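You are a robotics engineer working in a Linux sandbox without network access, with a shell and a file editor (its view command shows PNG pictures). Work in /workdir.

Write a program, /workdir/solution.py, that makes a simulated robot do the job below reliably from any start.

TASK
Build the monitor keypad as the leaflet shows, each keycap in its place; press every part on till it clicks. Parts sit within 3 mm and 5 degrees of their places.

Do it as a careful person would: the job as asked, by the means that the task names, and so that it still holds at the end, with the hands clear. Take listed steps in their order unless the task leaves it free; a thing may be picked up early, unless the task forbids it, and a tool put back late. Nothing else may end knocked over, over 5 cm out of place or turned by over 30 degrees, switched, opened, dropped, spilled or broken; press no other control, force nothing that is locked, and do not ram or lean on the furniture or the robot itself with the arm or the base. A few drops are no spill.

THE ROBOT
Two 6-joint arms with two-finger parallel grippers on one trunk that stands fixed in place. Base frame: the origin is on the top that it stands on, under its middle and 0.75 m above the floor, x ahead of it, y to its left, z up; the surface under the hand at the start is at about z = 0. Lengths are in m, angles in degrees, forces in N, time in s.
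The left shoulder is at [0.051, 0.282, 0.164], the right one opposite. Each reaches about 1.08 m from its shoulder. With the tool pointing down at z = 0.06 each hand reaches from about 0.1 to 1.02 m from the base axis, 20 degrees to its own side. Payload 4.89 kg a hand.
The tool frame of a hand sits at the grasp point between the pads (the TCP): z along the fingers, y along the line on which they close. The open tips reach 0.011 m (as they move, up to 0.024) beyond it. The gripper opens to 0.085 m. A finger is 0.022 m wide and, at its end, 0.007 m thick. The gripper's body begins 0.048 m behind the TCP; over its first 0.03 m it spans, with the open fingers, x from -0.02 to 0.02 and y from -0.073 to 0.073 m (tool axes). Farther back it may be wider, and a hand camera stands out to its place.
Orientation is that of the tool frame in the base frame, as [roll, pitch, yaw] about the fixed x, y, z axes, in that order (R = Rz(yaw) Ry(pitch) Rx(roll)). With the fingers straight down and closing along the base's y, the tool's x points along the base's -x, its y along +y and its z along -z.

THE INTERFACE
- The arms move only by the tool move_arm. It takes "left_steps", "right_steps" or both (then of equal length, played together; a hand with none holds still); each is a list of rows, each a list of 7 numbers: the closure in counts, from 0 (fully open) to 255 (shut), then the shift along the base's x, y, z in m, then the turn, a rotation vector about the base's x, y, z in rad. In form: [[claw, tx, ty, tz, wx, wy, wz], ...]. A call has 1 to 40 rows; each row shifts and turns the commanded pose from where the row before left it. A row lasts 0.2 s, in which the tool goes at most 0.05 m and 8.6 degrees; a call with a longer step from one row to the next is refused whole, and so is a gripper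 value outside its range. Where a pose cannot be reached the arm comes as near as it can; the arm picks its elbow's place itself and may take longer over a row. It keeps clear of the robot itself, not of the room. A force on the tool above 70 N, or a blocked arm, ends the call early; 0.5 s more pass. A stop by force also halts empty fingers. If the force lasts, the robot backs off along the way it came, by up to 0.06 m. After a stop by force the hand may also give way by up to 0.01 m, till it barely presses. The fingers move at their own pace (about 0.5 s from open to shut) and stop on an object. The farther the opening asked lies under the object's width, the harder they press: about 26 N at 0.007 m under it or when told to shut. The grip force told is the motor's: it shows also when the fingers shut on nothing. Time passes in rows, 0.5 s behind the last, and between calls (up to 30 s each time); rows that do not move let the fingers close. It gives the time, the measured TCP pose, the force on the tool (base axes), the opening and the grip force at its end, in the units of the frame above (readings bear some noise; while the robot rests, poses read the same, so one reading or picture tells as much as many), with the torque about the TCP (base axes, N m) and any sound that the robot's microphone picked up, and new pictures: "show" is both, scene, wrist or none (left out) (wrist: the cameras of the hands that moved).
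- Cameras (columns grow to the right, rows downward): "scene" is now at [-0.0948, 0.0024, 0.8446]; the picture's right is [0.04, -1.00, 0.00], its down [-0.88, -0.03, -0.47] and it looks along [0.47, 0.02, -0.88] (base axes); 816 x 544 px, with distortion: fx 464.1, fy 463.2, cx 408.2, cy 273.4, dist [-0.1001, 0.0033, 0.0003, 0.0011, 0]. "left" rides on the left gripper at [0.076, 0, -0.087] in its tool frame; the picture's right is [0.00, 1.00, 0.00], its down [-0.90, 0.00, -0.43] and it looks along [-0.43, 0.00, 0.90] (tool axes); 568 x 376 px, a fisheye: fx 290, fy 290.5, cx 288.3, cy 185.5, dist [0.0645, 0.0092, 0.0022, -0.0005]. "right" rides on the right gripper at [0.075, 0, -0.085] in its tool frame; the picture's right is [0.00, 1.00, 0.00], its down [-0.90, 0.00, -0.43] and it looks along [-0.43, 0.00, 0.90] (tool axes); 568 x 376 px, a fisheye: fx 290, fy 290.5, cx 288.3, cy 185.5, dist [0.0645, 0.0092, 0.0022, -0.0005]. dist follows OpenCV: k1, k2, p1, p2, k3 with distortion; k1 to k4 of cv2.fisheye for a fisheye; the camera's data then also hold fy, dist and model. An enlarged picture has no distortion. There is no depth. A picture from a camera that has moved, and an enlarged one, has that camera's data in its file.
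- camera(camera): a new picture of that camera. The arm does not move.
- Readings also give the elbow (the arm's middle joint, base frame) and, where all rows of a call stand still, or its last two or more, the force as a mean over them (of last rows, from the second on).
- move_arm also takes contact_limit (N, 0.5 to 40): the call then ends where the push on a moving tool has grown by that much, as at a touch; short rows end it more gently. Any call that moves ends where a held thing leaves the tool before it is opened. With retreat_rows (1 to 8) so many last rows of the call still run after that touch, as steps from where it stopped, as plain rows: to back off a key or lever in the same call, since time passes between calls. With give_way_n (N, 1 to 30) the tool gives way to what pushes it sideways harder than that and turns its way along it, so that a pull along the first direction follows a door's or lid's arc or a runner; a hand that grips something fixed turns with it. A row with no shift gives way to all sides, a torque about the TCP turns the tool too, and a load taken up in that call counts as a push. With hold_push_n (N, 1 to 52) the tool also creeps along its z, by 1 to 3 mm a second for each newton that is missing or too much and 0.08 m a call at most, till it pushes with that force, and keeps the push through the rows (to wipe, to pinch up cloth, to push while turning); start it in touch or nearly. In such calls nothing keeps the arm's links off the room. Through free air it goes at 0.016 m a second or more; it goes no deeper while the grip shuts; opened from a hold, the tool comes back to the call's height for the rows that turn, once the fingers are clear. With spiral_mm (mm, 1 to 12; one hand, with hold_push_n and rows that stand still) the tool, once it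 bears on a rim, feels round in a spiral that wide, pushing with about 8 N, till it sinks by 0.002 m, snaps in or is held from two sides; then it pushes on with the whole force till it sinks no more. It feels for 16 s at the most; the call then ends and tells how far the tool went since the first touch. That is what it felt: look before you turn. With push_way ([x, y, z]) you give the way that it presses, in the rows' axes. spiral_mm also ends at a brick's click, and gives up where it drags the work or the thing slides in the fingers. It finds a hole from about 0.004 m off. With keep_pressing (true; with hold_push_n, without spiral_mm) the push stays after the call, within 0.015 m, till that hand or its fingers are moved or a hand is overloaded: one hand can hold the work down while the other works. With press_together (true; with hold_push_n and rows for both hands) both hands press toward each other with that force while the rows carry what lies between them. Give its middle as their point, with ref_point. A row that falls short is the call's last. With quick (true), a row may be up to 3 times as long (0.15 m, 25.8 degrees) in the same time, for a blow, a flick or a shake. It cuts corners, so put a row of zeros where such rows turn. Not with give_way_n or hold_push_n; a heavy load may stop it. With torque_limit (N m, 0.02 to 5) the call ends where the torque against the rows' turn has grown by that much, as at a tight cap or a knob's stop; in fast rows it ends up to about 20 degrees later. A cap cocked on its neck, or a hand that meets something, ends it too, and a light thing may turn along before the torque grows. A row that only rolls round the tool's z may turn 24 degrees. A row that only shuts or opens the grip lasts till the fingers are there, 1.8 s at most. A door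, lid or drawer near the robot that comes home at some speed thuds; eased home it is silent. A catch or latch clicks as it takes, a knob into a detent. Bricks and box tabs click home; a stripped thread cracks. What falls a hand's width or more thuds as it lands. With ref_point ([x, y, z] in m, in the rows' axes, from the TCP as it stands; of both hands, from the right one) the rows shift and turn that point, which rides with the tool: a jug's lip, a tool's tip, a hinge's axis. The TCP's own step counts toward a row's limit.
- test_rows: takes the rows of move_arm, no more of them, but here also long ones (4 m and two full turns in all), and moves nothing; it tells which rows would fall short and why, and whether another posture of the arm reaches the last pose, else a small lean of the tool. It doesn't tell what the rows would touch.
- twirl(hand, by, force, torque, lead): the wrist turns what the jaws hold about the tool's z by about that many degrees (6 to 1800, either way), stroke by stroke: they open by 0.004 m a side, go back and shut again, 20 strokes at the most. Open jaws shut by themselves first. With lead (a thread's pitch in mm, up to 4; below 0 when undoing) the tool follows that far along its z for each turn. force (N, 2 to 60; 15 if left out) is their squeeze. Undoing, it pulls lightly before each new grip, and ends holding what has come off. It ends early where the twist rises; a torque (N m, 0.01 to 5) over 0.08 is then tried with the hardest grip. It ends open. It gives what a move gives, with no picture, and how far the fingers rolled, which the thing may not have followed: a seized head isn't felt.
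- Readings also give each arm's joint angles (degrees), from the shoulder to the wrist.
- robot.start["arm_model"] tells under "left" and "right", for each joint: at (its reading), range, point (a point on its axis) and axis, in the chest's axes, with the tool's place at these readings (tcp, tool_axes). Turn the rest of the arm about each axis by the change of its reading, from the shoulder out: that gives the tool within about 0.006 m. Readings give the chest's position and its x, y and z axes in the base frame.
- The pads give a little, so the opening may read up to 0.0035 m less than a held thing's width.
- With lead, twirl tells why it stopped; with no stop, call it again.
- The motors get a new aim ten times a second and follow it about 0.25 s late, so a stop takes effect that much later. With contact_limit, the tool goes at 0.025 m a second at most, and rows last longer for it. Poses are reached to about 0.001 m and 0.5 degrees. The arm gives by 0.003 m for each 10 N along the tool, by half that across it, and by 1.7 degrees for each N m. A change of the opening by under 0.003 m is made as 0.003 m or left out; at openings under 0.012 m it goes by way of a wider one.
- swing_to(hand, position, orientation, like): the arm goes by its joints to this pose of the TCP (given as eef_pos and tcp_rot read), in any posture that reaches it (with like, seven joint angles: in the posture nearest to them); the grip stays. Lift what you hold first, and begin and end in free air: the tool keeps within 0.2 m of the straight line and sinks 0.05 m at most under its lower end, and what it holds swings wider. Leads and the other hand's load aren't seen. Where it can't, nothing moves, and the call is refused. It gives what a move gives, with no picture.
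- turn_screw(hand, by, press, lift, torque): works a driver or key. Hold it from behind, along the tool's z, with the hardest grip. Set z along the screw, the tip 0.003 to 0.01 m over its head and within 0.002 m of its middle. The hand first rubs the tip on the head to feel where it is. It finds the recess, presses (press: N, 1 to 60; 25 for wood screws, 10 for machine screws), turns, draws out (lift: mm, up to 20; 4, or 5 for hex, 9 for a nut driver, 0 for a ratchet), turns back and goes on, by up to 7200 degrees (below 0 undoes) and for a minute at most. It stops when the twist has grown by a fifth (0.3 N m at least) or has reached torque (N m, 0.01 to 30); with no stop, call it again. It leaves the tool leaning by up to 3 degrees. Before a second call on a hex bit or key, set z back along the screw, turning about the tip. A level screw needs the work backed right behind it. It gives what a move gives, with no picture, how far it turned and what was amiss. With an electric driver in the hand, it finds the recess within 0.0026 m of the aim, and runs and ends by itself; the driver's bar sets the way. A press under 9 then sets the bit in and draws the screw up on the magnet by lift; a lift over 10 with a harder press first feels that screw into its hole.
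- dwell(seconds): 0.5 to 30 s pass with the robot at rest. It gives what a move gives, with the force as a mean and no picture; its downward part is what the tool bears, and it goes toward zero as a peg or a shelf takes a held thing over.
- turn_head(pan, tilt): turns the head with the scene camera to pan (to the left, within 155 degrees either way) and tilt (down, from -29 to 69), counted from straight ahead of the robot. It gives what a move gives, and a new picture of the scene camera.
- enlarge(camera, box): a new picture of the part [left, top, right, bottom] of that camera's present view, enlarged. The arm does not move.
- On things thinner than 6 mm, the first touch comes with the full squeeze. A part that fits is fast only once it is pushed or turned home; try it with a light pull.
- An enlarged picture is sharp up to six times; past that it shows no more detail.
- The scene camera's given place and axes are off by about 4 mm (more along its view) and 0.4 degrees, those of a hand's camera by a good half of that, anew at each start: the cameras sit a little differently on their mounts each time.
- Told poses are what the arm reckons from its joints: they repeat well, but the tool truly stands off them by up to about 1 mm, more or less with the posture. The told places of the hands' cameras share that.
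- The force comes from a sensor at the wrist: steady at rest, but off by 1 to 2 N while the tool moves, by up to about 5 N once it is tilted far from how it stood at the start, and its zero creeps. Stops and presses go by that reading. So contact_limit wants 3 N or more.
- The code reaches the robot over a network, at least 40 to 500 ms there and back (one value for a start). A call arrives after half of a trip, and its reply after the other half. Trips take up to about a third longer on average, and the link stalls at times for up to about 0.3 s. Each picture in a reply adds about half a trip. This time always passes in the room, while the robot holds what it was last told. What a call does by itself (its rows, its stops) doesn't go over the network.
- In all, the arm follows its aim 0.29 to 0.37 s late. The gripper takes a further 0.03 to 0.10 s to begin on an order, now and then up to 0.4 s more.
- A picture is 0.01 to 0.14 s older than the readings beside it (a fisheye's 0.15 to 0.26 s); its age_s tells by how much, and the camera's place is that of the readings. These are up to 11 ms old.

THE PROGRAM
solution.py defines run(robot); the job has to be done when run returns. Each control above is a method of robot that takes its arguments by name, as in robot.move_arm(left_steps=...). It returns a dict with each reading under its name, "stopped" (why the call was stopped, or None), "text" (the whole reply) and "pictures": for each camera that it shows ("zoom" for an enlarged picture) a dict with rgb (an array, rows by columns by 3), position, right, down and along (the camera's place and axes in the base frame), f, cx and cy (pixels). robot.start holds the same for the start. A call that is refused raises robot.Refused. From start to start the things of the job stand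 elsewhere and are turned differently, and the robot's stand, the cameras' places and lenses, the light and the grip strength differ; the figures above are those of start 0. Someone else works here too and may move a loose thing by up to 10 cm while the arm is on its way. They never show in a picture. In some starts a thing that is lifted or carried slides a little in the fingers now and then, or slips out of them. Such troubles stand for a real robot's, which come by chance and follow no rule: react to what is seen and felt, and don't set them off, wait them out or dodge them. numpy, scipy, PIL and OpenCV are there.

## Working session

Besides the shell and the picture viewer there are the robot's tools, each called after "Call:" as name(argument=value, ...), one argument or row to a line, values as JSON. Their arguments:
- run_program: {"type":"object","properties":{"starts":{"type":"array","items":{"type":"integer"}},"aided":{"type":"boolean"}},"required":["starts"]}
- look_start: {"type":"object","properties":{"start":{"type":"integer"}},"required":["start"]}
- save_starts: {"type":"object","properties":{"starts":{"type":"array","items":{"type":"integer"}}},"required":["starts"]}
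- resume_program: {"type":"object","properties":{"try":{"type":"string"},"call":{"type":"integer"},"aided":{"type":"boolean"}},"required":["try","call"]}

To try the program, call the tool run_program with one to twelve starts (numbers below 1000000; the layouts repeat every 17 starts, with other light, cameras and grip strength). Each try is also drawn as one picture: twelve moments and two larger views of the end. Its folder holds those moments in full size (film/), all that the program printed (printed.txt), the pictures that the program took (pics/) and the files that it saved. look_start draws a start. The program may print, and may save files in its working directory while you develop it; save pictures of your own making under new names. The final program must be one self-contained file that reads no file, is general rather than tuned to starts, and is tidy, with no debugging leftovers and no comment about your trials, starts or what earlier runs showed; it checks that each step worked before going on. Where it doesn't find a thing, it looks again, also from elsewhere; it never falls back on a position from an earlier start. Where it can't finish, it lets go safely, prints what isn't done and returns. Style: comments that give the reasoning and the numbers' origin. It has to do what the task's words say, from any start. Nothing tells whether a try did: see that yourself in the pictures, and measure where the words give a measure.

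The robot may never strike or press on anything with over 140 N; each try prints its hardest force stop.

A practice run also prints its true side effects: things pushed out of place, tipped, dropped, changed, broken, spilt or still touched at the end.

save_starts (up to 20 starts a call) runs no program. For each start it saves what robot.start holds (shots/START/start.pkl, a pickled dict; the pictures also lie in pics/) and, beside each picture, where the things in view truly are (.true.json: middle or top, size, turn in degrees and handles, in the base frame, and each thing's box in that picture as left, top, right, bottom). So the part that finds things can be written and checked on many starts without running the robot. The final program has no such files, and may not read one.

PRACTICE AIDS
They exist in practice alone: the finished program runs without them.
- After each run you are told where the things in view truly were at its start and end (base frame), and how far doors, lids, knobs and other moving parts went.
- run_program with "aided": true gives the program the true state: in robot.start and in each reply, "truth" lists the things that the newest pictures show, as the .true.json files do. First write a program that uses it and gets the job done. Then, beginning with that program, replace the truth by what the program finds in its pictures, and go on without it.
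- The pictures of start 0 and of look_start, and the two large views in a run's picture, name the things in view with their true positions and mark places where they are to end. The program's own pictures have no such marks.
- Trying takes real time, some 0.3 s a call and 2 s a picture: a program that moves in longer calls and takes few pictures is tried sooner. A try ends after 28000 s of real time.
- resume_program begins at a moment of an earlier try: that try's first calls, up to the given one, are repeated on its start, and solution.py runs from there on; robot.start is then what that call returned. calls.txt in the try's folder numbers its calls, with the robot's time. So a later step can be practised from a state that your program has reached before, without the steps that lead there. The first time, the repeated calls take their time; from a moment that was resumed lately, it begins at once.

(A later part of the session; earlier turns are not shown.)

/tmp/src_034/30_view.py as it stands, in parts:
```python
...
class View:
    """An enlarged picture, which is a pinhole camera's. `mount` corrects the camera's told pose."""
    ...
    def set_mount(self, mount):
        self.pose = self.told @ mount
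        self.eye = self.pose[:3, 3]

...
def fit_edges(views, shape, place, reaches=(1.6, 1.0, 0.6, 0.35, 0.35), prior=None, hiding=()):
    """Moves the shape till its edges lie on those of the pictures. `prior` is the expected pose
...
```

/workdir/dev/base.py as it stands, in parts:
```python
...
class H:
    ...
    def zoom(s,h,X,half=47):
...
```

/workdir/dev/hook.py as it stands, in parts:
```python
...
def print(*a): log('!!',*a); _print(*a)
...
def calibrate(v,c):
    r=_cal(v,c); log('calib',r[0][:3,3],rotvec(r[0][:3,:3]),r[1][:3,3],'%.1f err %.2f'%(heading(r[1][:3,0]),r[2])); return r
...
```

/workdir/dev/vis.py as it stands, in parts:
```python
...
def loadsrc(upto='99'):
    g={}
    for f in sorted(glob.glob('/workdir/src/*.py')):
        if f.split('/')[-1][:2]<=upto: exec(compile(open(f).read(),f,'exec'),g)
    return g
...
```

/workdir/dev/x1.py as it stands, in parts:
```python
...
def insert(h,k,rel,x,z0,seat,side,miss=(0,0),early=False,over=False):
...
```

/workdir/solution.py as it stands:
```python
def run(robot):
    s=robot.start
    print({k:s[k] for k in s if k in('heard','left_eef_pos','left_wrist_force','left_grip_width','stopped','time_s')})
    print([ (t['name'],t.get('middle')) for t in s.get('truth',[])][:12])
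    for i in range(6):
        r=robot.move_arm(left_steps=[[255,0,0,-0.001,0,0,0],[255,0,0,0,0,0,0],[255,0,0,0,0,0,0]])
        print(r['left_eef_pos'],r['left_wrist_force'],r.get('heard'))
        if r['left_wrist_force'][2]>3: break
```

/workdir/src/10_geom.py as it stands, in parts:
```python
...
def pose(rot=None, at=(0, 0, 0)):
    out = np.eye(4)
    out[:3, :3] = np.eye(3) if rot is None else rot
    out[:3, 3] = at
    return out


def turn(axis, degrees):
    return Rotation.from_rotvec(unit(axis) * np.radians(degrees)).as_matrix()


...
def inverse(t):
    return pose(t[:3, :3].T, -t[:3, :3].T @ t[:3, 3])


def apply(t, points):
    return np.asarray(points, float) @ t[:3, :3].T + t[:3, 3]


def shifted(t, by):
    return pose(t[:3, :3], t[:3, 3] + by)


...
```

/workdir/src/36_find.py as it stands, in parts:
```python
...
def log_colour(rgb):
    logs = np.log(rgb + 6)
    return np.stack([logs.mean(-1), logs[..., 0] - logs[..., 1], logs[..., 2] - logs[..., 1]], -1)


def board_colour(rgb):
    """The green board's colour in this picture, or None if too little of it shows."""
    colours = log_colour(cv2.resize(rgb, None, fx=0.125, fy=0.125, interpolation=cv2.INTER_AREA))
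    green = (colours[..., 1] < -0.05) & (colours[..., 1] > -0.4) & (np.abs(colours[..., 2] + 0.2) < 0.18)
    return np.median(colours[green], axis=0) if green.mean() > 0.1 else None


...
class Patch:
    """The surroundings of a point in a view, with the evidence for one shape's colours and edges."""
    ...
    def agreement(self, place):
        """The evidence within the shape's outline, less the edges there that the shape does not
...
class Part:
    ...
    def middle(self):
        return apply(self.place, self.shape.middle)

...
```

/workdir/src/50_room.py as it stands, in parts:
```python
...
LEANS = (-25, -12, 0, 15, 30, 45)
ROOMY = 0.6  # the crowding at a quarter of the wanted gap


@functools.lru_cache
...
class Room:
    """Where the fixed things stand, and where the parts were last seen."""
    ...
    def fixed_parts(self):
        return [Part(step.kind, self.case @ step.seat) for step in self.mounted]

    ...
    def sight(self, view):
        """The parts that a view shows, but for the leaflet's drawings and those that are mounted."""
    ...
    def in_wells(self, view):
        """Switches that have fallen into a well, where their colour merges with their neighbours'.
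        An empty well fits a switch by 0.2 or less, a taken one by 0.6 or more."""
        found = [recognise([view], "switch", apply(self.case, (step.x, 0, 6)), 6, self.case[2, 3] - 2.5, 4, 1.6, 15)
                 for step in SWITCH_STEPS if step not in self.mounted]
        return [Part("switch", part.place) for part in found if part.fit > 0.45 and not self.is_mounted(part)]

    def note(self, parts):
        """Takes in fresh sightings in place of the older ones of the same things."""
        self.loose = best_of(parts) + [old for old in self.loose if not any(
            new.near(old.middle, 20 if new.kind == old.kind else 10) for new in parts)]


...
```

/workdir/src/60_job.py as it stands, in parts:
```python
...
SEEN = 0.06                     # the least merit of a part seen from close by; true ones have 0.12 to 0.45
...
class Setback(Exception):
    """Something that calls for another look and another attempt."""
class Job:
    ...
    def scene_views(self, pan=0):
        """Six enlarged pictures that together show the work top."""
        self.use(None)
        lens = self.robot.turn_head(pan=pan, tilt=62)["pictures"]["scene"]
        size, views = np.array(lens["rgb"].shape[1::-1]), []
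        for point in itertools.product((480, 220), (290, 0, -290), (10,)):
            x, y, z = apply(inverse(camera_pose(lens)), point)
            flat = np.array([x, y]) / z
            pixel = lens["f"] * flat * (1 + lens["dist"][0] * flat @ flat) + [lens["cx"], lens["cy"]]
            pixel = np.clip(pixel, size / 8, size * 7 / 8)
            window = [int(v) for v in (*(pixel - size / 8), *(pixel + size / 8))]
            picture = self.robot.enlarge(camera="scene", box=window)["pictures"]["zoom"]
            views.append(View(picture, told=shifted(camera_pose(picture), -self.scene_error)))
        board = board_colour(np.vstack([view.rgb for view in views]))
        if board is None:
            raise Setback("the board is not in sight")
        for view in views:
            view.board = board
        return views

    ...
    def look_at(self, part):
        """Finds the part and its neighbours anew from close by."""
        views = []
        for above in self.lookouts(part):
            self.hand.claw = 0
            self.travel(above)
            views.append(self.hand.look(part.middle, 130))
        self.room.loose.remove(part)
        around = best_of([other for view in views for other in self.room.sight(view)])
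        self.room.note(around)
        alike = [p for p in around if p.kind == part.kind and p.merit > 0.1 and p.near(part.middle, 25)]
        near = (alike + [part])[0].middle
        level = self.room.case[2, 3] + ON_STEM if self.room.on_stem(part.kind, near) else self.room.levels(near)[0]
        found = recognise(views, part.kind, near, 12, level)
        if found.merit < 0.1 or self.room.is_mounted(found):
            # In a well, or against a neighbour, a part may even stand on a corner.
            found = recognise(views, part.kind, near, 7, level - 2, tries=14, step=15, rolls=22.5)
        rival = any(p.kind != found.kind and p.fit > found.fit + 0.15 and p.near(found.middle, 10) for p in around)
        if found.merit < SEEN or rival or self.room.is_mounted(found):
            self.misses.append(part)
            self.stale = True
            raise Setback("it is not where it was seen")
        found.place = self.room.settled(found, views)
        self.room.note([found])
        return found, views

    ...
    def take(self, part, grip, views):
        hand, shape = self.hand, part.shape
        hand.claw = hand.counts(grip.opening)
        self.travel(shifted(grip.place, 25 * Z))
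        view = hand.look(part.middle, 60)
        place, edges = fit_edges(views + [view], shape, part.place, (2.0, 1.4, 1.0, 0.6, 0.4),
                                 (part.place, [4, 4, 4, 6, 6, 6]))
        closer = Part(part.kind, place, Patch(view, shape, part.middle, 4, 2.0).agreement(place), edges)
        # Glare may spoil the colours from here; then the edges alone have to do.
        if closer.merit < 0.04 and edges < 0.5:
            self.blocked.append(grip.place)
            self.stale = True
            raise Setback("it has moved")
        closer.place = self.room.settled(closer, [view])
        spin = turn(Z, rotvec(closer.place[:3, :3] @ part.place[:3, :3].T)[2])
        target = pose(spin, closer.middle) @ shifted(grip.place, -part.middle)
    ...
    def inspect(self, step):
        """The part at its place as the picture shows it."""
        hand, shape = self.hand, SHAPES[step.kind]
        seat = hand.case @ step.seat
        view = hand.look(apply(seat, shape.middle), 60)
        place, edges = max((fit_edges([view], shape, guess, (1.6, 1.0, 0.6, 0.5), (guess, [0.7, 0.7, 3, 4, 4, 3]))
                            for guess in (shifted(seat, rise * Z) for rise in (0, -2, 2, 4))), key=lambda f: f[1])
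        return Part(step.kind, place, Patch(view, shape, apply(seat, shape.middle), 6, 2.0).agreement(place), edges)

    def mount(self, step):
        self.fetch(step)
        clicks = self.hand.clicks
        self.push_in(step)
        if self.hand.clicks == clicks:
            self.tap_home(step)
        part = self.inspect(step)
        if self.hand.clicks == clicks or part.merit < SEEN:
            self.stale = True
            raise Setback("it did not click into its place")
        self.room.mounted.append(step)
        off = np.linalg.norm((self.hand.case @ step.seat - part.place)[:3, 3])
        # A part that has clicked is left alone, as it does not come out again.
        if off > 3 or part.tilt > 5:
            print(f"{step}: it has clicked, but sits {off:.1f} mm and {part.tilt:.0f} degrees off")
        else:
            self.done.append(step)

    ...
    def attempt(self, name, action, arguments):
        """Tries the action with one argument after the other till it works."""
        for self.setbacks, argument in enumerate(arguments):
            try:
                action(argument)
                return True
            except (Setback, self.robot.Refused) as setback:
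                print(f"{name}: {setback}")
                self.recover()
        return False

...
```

View /tmp/a.png

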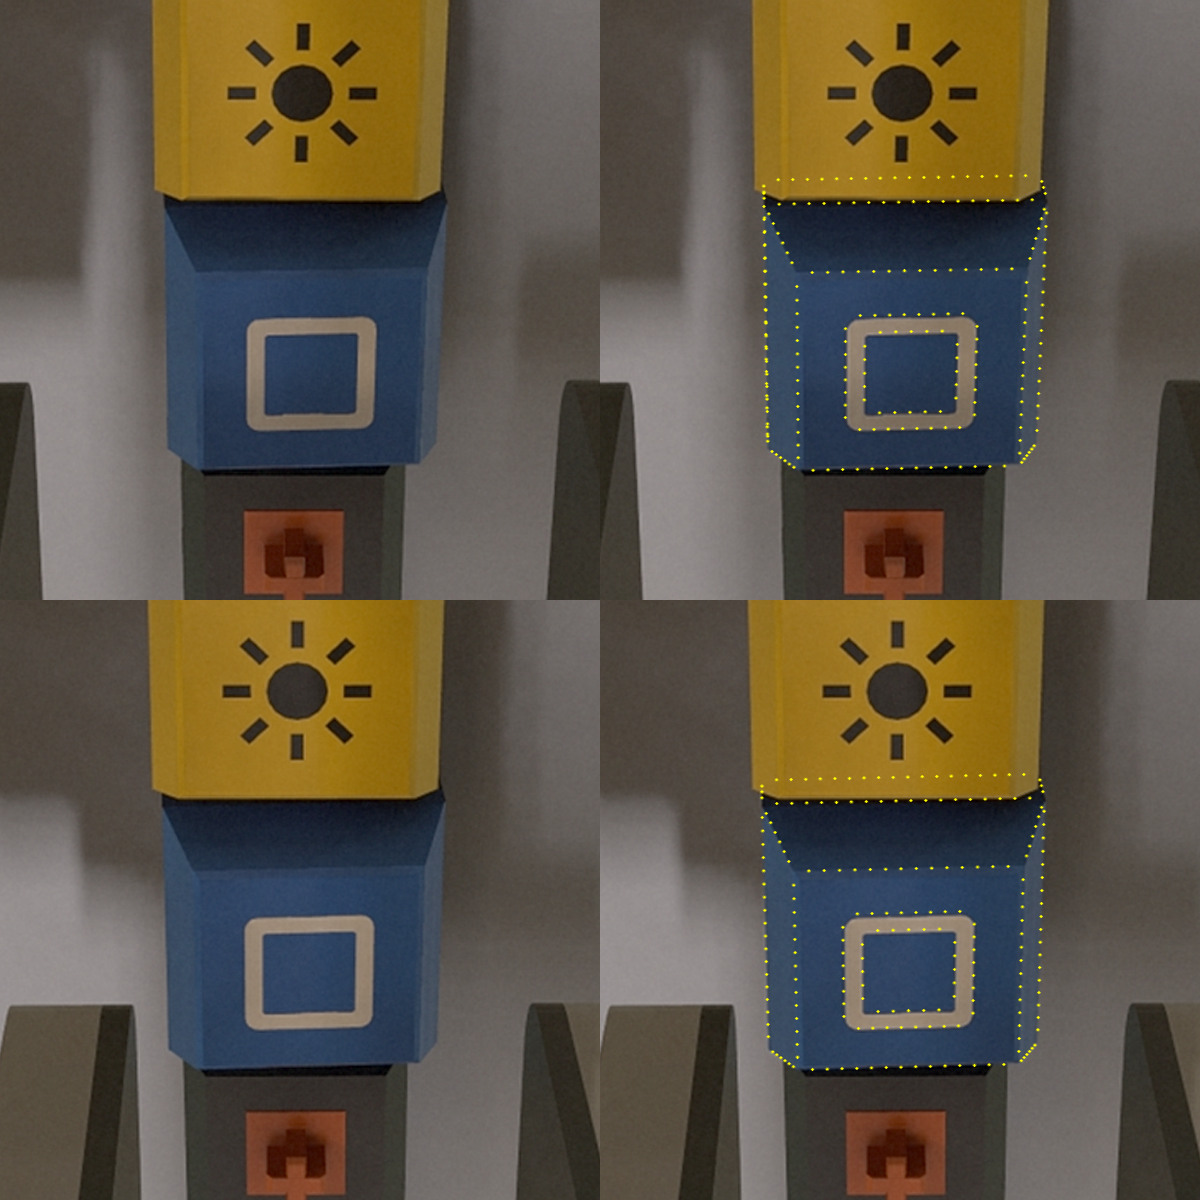

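```bash
cd /workdir; cat > dev/ed.py <<'E'
def edit(p,*pairs):
    s=open(p).read()
    for old,new in pairs:
        assert s.count(old)==1,(p,old,s.count(old))
        s=s.replace(old,new)
    open(p,'w').write(s)
E
python3 - <<'E'
import sys; sys.path.insert(0,'dev')
from ed import edit
edit('src/36_find.py',
('''    """The green board's colour in this picture, or None if too little of it shows."""
    colours = log_colour(cv2.resize(rgb, None, fx=0.125, fy=0.125, interpolation=cv2.INTER_AREA))
    green = (colours[..., 1] < -0.05) & (colours[..., 1] > -0.4) & (np.abs(colours[..., 2] + 0.2) < 0.18)
    return np.median(colours[green], axis=0) if green.mean() > 0.1 else None
''','''    """The board's colour in a picture of which it fills a third or more. Whatever the camera's
    cast, it is the least red of the large things."""
    colours = log_colour(cv2.resize(rgb, None, fx=0.125, fy=0.125, interpolation=cv2.INTER_AREA)).reshape(-1, 3)
    tint = np.median(colours[np.abs(colours[:, 1] - np.percentile(colours[:, 1], 20)) < 0.05, 1:], axis=0)
    return np.median(colours[(np.abs(colours[:, 1:] - tint) < (0.1, 0.15)).all(1)], axis=0)
'''))
s=open('src/30_view.py').read()
s+='''

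def fit_around(views, shape, place, spread, rises=(0,), reaches=(1.6, 1.0, 0.6, 0.5), hiding=()):
    """The best of several fits that begin a little apart, since from a millimetre off a fit can
    take one side of a printed line for the other."""
    guesses = [shifted(place, by) for by in itertools.product((0, -1, 1), (0, -1, 1), rises)]
    return max((fit_edges(views, shape, guess, reaches, (guess, spread), hiding) for guess in guesses),
               key=lambda fit: fit[1])
'''
open('src/30_view.py','w').write(s.replace("guesses = [","starts = [").replace("for guess in guesses),","for guess in starts),"))
edit('src/50_room.py',
('''    def note(self, parts):''','''    def forget(self, part):
        self.loose = [other for other in self.loose if other is not part]

    def note(self, parts):'''))
edit('src/60_job.py',
('''        if board is None:
            raise Setback("the board is not in sight")
''',''),
('''        self.room.loose.remove(part)
        around''','''        self.room.forget(part)
        around'''),
('''        self.room.loose.remove(part)
        held''','''        self.room.forget(part)
        held'''),
('''        place, edges = fit_edges(views + [view], shape, part.place, (2.0, 1.4, 1.0, 0.6, 0.4),
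                                 (part.place, [4, 4, 4, 6, 6, 6]))
''','''        place, edges = fit_around(views + [view], shape, part.place, [4, 4, 4, 6, 6, 6],
                                  reaches=(2.0, 1.4, 1.0, 0.6, 0.4))
'''),
('''        place, edges = max((fit_edges([view], shape, guess, (1.6, 1.0, 0.6, 0.5), (guess, [0.7, 0.7, 3, 4, 4, 3]))
                            for guess in (shifted(seat, rise * Z) for rise in (0, -2, 2, 4))), key=lambda f: f[1])
''','''        neighbours = [(part.shape, part.place) for part in self.room.fixed_parts()]
        place, edges = fit_around([view], shape, seat, [0.7, 0.7, 3, 4, 4, 3], (0, -2, 2), hiding=neighbours)
'''),
('''        if self.hand.clicks == clicks or part.merit < SEEN:
''','''        if self.hand.clicks == clicks or part.fit < PRESENT:
'''),
('''            except (Setback, self.robot.Refused) as setback:''','''            except (Setback, self.robot.Refused, np.linalg.LinAlgError) as setback:'''))
edit('src/50_room.py',
('''ROOMY = 0.6  # the crowding at a quarter of the wanted gap
''','''ROOMY = 0.6     # the crowding at a quarter of the wanted gap
PRESENT = 0.45  # an empty place on the case fits a part by 0.2 or less, a taken one by 0.6 or more
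'''),
('''        """Switches that have fallen into a well, where their colour merges with their neighbours'.
        An empty well fits a switch by 0.2 or less, a taken one by 0.6 or more."""''','''        """Switches that have fallen into a well, where their colour merges with their neighbours'."""'''),
('part.fit > 0.45 and','part.fit > PRESENT and'))
E
cat > dev/t9.py <<'E'
import sys,glob,json,time; sys.path.insert(0,'/workdir/dev')
from vis import *
g=loadsrc('59'); globals().update(g)
np.set_printoptions(precision=2,suppress=True)
def vw(f):
    j=json.load(open(f[:-3]+'json')); j['rgb']=cv2.imread(f)[...,::-1]; return View(j)
d='runs/035_start57'; z=sorted(glob.glob(d+'/pics/*zoom.png'))
case=pose(turn(Z,-90),(328,45,25)); vs=[vw(f) for f in z[9:12]]
mount,case,err=calibrate(vs,case); board=board_colour(vs[0].rgb)
step=STEPS[6]; shape=SHAPES['blue']
for n in (421,442):
    v=vw(d+'/pics/%d_zoom.png'%n); v.set_mount(mount); v.board=board
    for dd in ((0,0,1),(0,-1,0),(-.7,0,0),(-1,1,0)):
        c=shifted(case,dd); seat=c@step.seat; t0=time.process_time()
        place,edges=fit_around([v], shape, seat, [0.7, 0.7, 3, 4, 4, 3], (0, -2, 2), hiding=[(SHAPES[s.kind],c@s.seat) for s in STEPS[:6]])
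        a=Patch(v, shape, apply(seat, shape.middle), 6, 2.0).agreement(place)
        print(n,dd,(inverse(seat)@place)[:3,3],'edges %.2f agree %.2f  %.1f s'%(edges,a,time.process_time()-t0))
print('--- start 64, warm camera')
L=pickle.load(open('runs/036_start64/log.pkl','rb'))
def mkview(p):
    rgb=cv2.imdecode(p['rgb'],1); t=p['told']
    v=View(dict(rgb=rgb,right=t[:3,0],down=t[:3,1],along=t[:3,2],position=t[:3,3]/1000,f=p['f'],cx=p['c'][0],cy=p['c'][1]))
    v.set_mount(inverse(v.told)@p['pose']); return v
b=board_colour(mkview(L[0][1]).rgb); print(b)
room=Room(pose(turn(Z,-90),(378,-4.8,24.9)))
for i in (0,1,2,55,56,57,58):
    v=mkview(L[i][1]); v.board=b
    print(i,['%s %s %.2f'%(p.kind,p.middle.round(),p.merit) for p in room.sight(v)])
E
python3 dev/t9.py; grep -n "def loadsrc" -A8 dev/vis.py
```

```text
421 (0, 0, 1) [ 0.03  0.31 -0.78] edges 0.87 agree 0.55  0.3 s
421 (0, -1, 0) [-0.91  0.31  0.12] edges 0.90 agree 0.54  0.3 s
421 (-0.7, 0, 0) [-0.04  1.02  0.32] edges 0.84 agree 0.54  0.3 s
421 (-1, 1, 0) [0.93 1.31 0.32] edges 0.84 agree 0.55  0.3 s
442 (0, 0, 1) [-0.01  0.62 -1.07] edges 0.81 agree 0.56  0.3 s
442 (0, -1, 0) [-0.36  0.65 -1.05] edges 0.82 agree 0.60  0.3 s
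442 (-0.7, 0, 0) [-0.68  1.29  0.93] edges 0.80 agree 0.52  0.3 s
442 (-1, 1, 0) [-0.09  1.56  1.65] edges 0.50 agree 0.49  0.3 s
--- start 64, warm camera
[ 4.63  0.12 -0.35]
0 ['blue [435. -89.  11.] 0.17', 'display [297. -20.  15.] 0.07']
1 ['display [295. -24.  13.] 0.19', 'switch [494. -15.  12.] 0.17']
2 ['blue [434. -93.  11.] 0.21', 'display [293. -25.  15.] 0.16']
55 ['yellow [ 321. -317.   12.] 0.17', 'knob [ 294. -272.   18.] 0.15']
56 ['yellow [ 321. -317.   11.] 0.13']
57 ['yellow [ 321. -317.   12.] 0.43']
58 ['switch [377. -39.  33.] 0.11', 'display [376.  54.  32.] 0.11', 'blue [437. -93.  11.] 0.13']
2:def loadsrc(upto='99'):
3-    g={}
4-    for f in sorted(glob.glob('/workdir/src/*.py')):
5-        if f.split('/')[-1][:2]<=upto: exec(compile(open(f).read(),f,'exec'),g)
6-    return g
7-def draw(g,view,items,crop=None,size=400,gain=1.0):
8-    import cv2,numpy as np
9-    if crop is None: c=view.size/2; half=view.size[0]/2
10-    else: c=view.project(crop[0]); half=crop[1]*view.scale(crop[0])
```

Call:
save_starts(
  starts=[100,101,102,103,104,105,106,107,108,109,110,111,112,113,114,115,116,117,118,119],
)

```text
shots/100: start.pkl, pics/000_scene.true.json, pics/000_right.true.json, pics/000_left.true.json
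shots/101: start.pkl, pics/000_scene.true.json, pics/000_right.true.json, pics/000_left.true.json
shots/102: start.pkl, pics/000_scene.true.json, pics/000_right.true.json, pics/000_left.true.json
shots/103: start.pkl, pics/000_scene.true.json, pics/000_right.true.json, pics/000_left.true.json
shots/104: start.pkl, pics/000_scene.true.json, pics/000_right.true.json, pics/000_left.true.json
shots/105: start.pkl, pics/000_scene.true.json, pics/000_right.true.json, pics/000_left.true.json
shots/106: start.pkl, pics/000_scene.true.json, pics/000_right.true.json, pics/000_left.true.json
shots/107: start.pkl, pics/000_scene.true.json, pics/000_right.true.json, pics/000_left.true.json
shots/108: start.pkl, pics/000_scene.true.json, pics/000_right.true.json, pics/000_left.true.json
shots/109: start.pkl, pics/000_scene.true.json, pics/000_right.true.json, pics/000_left.true.json
shots/110: start.pkl, pics/000_scene.true.json, pics/000_right.true.json, pics/000_left.true.json
shots/111: start.pkl, pics/000_scene.true.json, pics/000_right.true.json, pics/000_left.true.json
shots/112: start.pkl, pics/000_scene.true.json, pics/000_right.true.json, pics/000_left.true.json
shots/113: start.pkl, pics/000_scene.true.json, pics/000_right.true.json, pics/000_left.true.json
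shots/114: start.pkl, pics/000_scene.true.json, pics/000_right.true.json, pics/000_left.true.json
shots/115: start.pkl, pics/000_scene.true.json, pics/000_right.true.json, pics/000_left.true.json
shots/116: start.pkl, pics/000_scene.true.json, pics/000_right.true.json, pics/000_left.true.json
shots/117: start.pkl, pics/000_scene.true.json, pics/000_right.true.json, pics/000_left.true.json
shots/118: start.pkl, pics/000_scene.true.json, pics/000_right.true.json, pics/000_left.true.json
shots/119: start.pkl, pics/000_scene.true.json, pics/000_right.true.json, pics/000_left.true.json
```

Call:
save_starts(
  starts=[120,121,122,123,124,125,126,127,128,129,130,131,132,133,134,135,136,137,138,139],
)

```text
shots/120: start.pkl, pics/000_scene.true.json, pics/000_right.true.json, pics/000_left.true.json
shots/121: start.pkl, pics/000_scene.true.json, pics/000_right.true.json, pics/000_left.true.json
shots/122: start.pkl, pics/000_scene.true.json, pics/000_right.true.json, pics/000_left.true.json
shots/123: start.pkl, pics/000_scene.true.json, pics/000_right.true.json, pics/000_left.true.json
shots/124: start.pkl, pics/000_scene.true.json, pics/000_right.true.json, pics/000_left.true.json
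shots/125: start.pkl, pics/000_scene.true.json, pics/000_right.true.json, pics/000_left.true.json
shots/126: start.pkl, pics/000_scene.true.json, pics/000_right.true.json, pics/000_left.true.json
shots/127: start.pkl, pics/000_scene.true.json, pics/000_right.true.json, pics/000_left.true.json
shots/128: start.pkl, pics/000_scene.true.json, pics/000_right.true.json, pics/000_left.true.json
shots/129: start.pkl, pics/000_scene.true.json, pics/000_right.true.json, pics/000_left.true.json
shots/130: start.pkl, pics/000_scene.true.json, pics/000_right.true.json, pics/000_left.true.json
shots/131: start.pkl, pics/000_scene.true.json, pics/000_right.true.json, pics/000_left.true.json
shots/132: start.pkl, pics/000_scene.true.json, pics/000_right.true.json, pics/000_left.true.json
shots/133: start.pkl, pics/000_scene.true.json, pics/000_right.true.json, pics/000_left.true.json
shots/134: start.pkl, pics/000_scene.true.json, pics/000_right.true.json, pics/000_left.true.json
shots/135: start.pkl, pics/000_scene.true.json, pics/000_right.true.json, pics/000_left.true.json
shots/136: start.pkl, pics/000_scene.true.json, pics/000_right.true.json, pics/000_left.true.json
shots/137: start.pkl, pics/000_scene.true.json, pics/000_right.true.json, pics/000_left.true.json
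shots/138: start.pkl, pics/000_scene.true.json, pics/000_right.true.json, pics/000_left.true.json
shots/139: start.pkl, pics/000_scene.true.json, pics/000_right.true.json, pics/000_left.true.json
```

Call:
save_starts(
  starts=[140,141,142,143,144,145,146,147,148,149,150,151,152,153,154,155,156,157,158,64],
)

```text
shots/140: start.pkl, pics/000_scene.true.json, pics/000_right.true.json, pics/000_left.true.json
shots/141: start.pkl, pics/000_scene.true.json, pics/000_right.true.json, pics/000_left.true.json
shots/142: start.pkl, pics/000_scene.true.json, pics/000_right.true.json, pics/000_left.true.json
shots/143: start.pkl, pics/000_scene.true.json, pics/000_right.true.json, pics/000_left.true.json
shots/144: start.pkl, pics/000_scene.true.json, pics/000_right.true.json, pics/000_left.true.json
shots/145: start.pkl, pics/000_scene.true.json, pics/000_right.true.json, pics/000_left.true.json
shots/146: start.pkl, pics/000_scene.true.json, pics/000_right.true.json, pics/000_left.true.json
shots/147: start.pkl, pics/000_scene.true.json, pics/000_right.true.json, pics/000_left.true.json
shots/148: start.pkl, pics/000_scene.true.json, pics/000_right.true.json, pics/000_left.true.json
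shots/149: start.pkl, pics/000_scene.true.json, pics/000_right.true.json, pics/000_left.true.json
shots/150: start.pkl, pics/000_scene.true.json, pics/000_right.true.json, pics/000_left.true.json
shots/151: start.pkl, pics/000_scene.true.json, pics/000_right.true.json, pics/000_left.true.json
shots/152: start.pkl, pics/000_scene.true.json, pics/000_right.true.json, pics/000_left.true.json
shots/153: start.pkl, pics/000_scene.true.json, pics/000_right.true.json, pics/000_left.true.json
shots/154: start.pkl, pics/000_scene.true.json, pics/000_right.true.json, pics/000_left.true.json
shots/155: start.pkl, pics/000_scene.true.json, pics/000_right.true.json, pics/000_left.true.json
shots/156: start.pkl, pics/000_scene.true.json, pics/000_right.true.json, pics/000_left.true.json
shots/157: start.pkl, pics/000_scene.true.json, pics/000_right.true.json, pics/000_left.true.json
shots/158: start.pkl, pics/000_scene.true.json, pics/000_right.true.json, pics/000_left.true.json
shots/64: start.pkl, pics/000_scene.true.json, pics/000_right.true.json, pics/000_left.true.json
```

```bash
cd /workdir; python3 - <<'E'
import cv2,glob,numpy as np,pickle
ds=sorted([d for d in glob.glob('shots/*') if int(d[6:])>=64],key=lambda d:int(d[6:]))
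for cam,(w,h) in (('scene',(150,100)),('left',(150,100)),('right',(150,100))):
    ims=[]
    for d in ds:
        im=cv2.resize(pickle.load(open(d+'/start.pkl','rb'))['pictures'][cam]['rgb'][...,::-1].copy(),(w,h),interpolation=cv2.INTER_AREA)
        cv2.putText(im,d[6:],(2,12),0,.45,(0,0,255),1); ims.append(im)
    while len(ims)%12: ims.append(ims[0]*0)
    cv2.imwrite('/tmp/s_%s.png'%cam,np.vstack([np.hstack(ims[i:i+12]) for i in range(0,len(ims),12)]))
cv2.imwrite('/tmp/a.png',np.vstack([cv2.imread('/tmp/s_%s.png'%c) for c in('scene','left','right')]))
E
```

```text
(no output)
```

View /tmp/a.png

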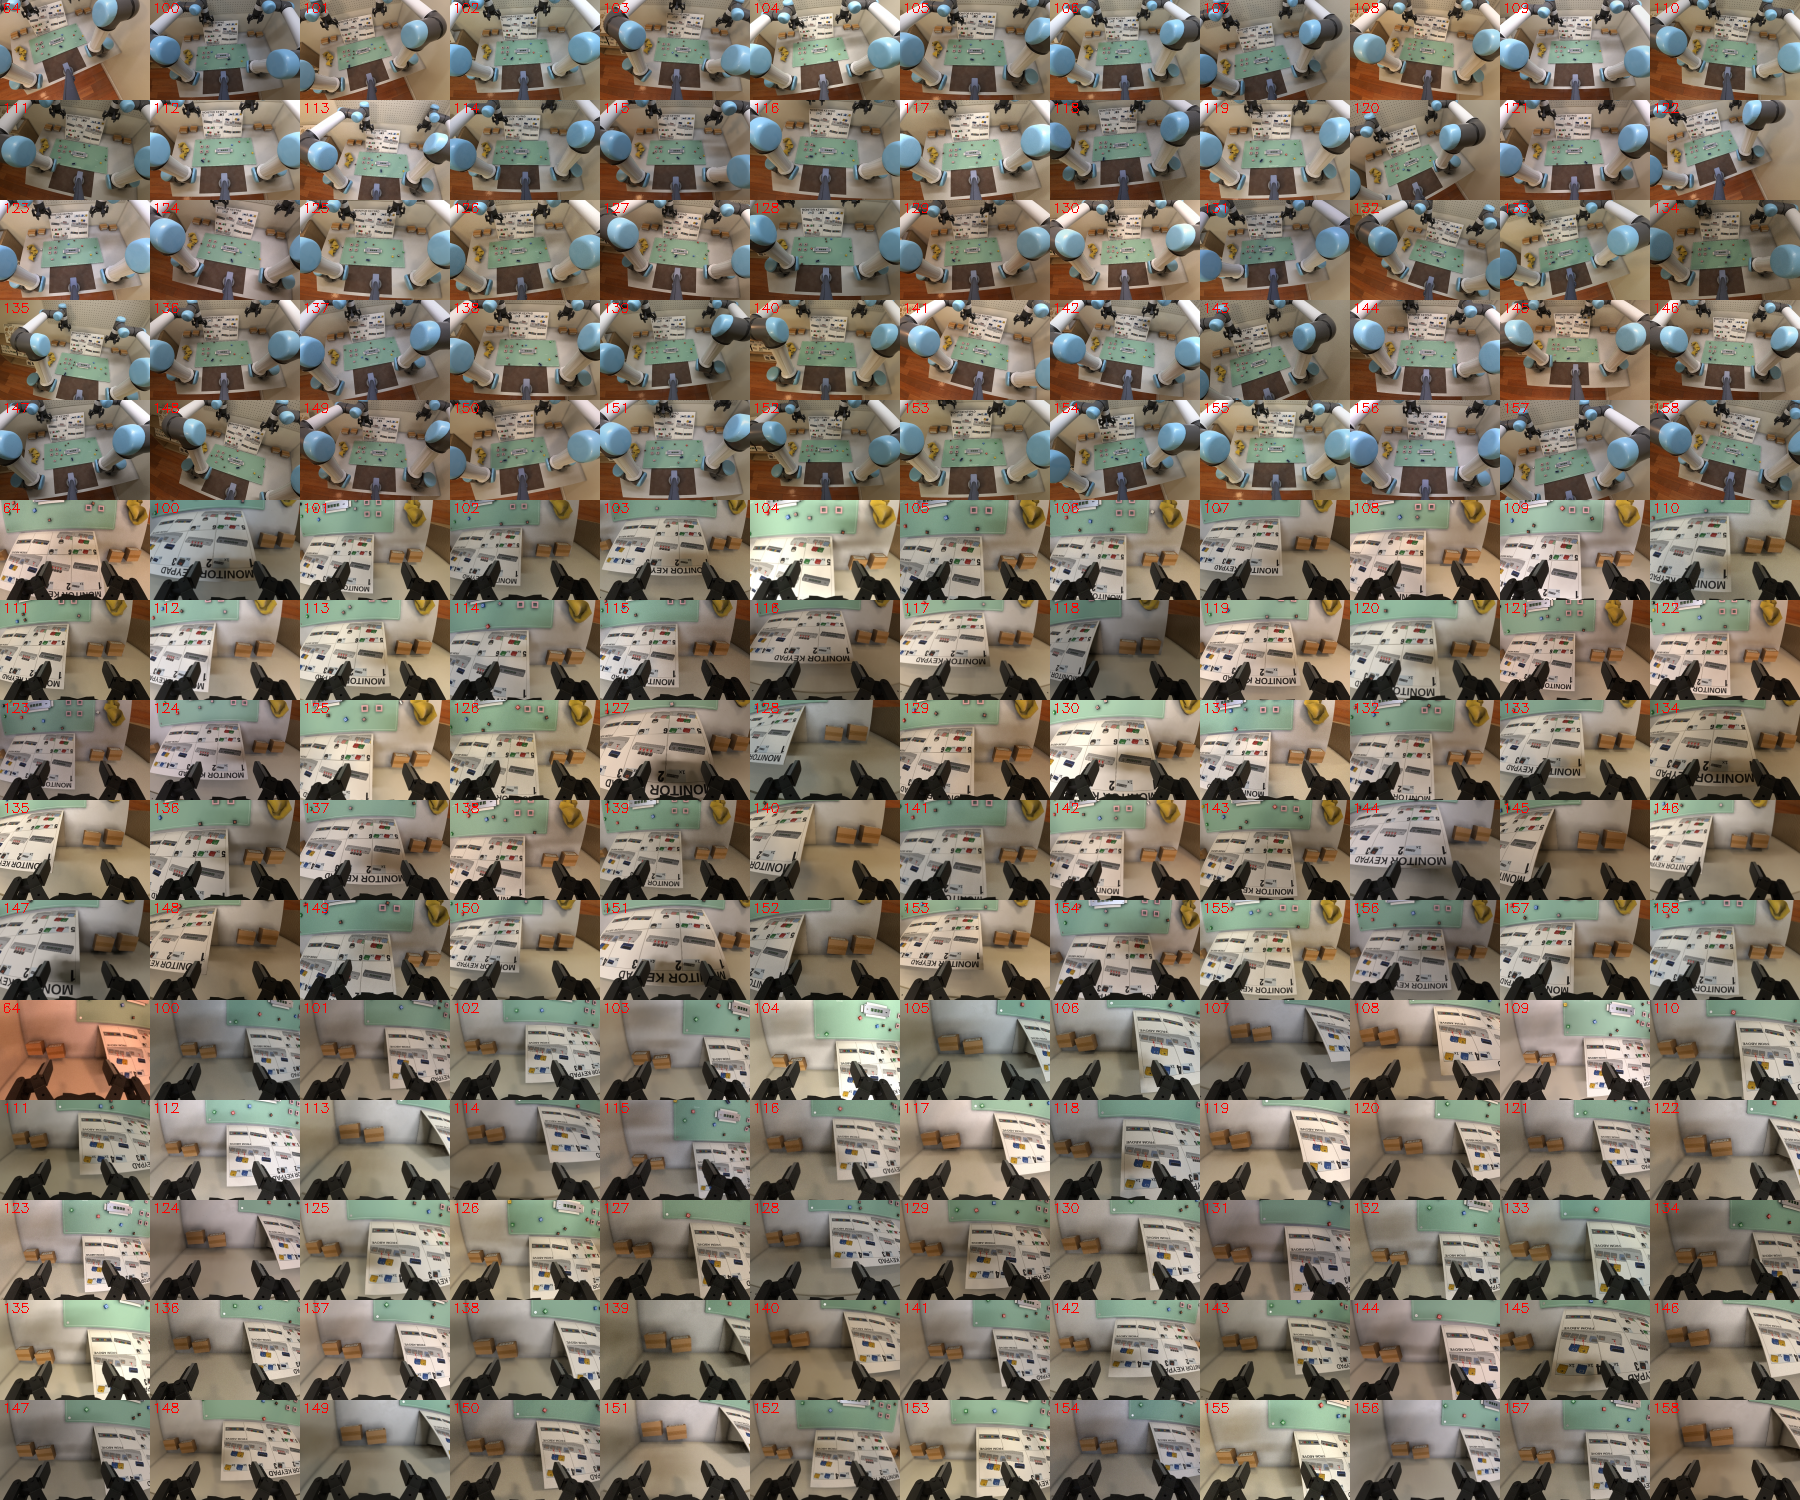

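```bash
cd /workdir; cat src/*.py dev/hook.py > solution.py; python3 -c "import ast;ast.parse(open('solution.py').read())"
```

```text
(no output)
```

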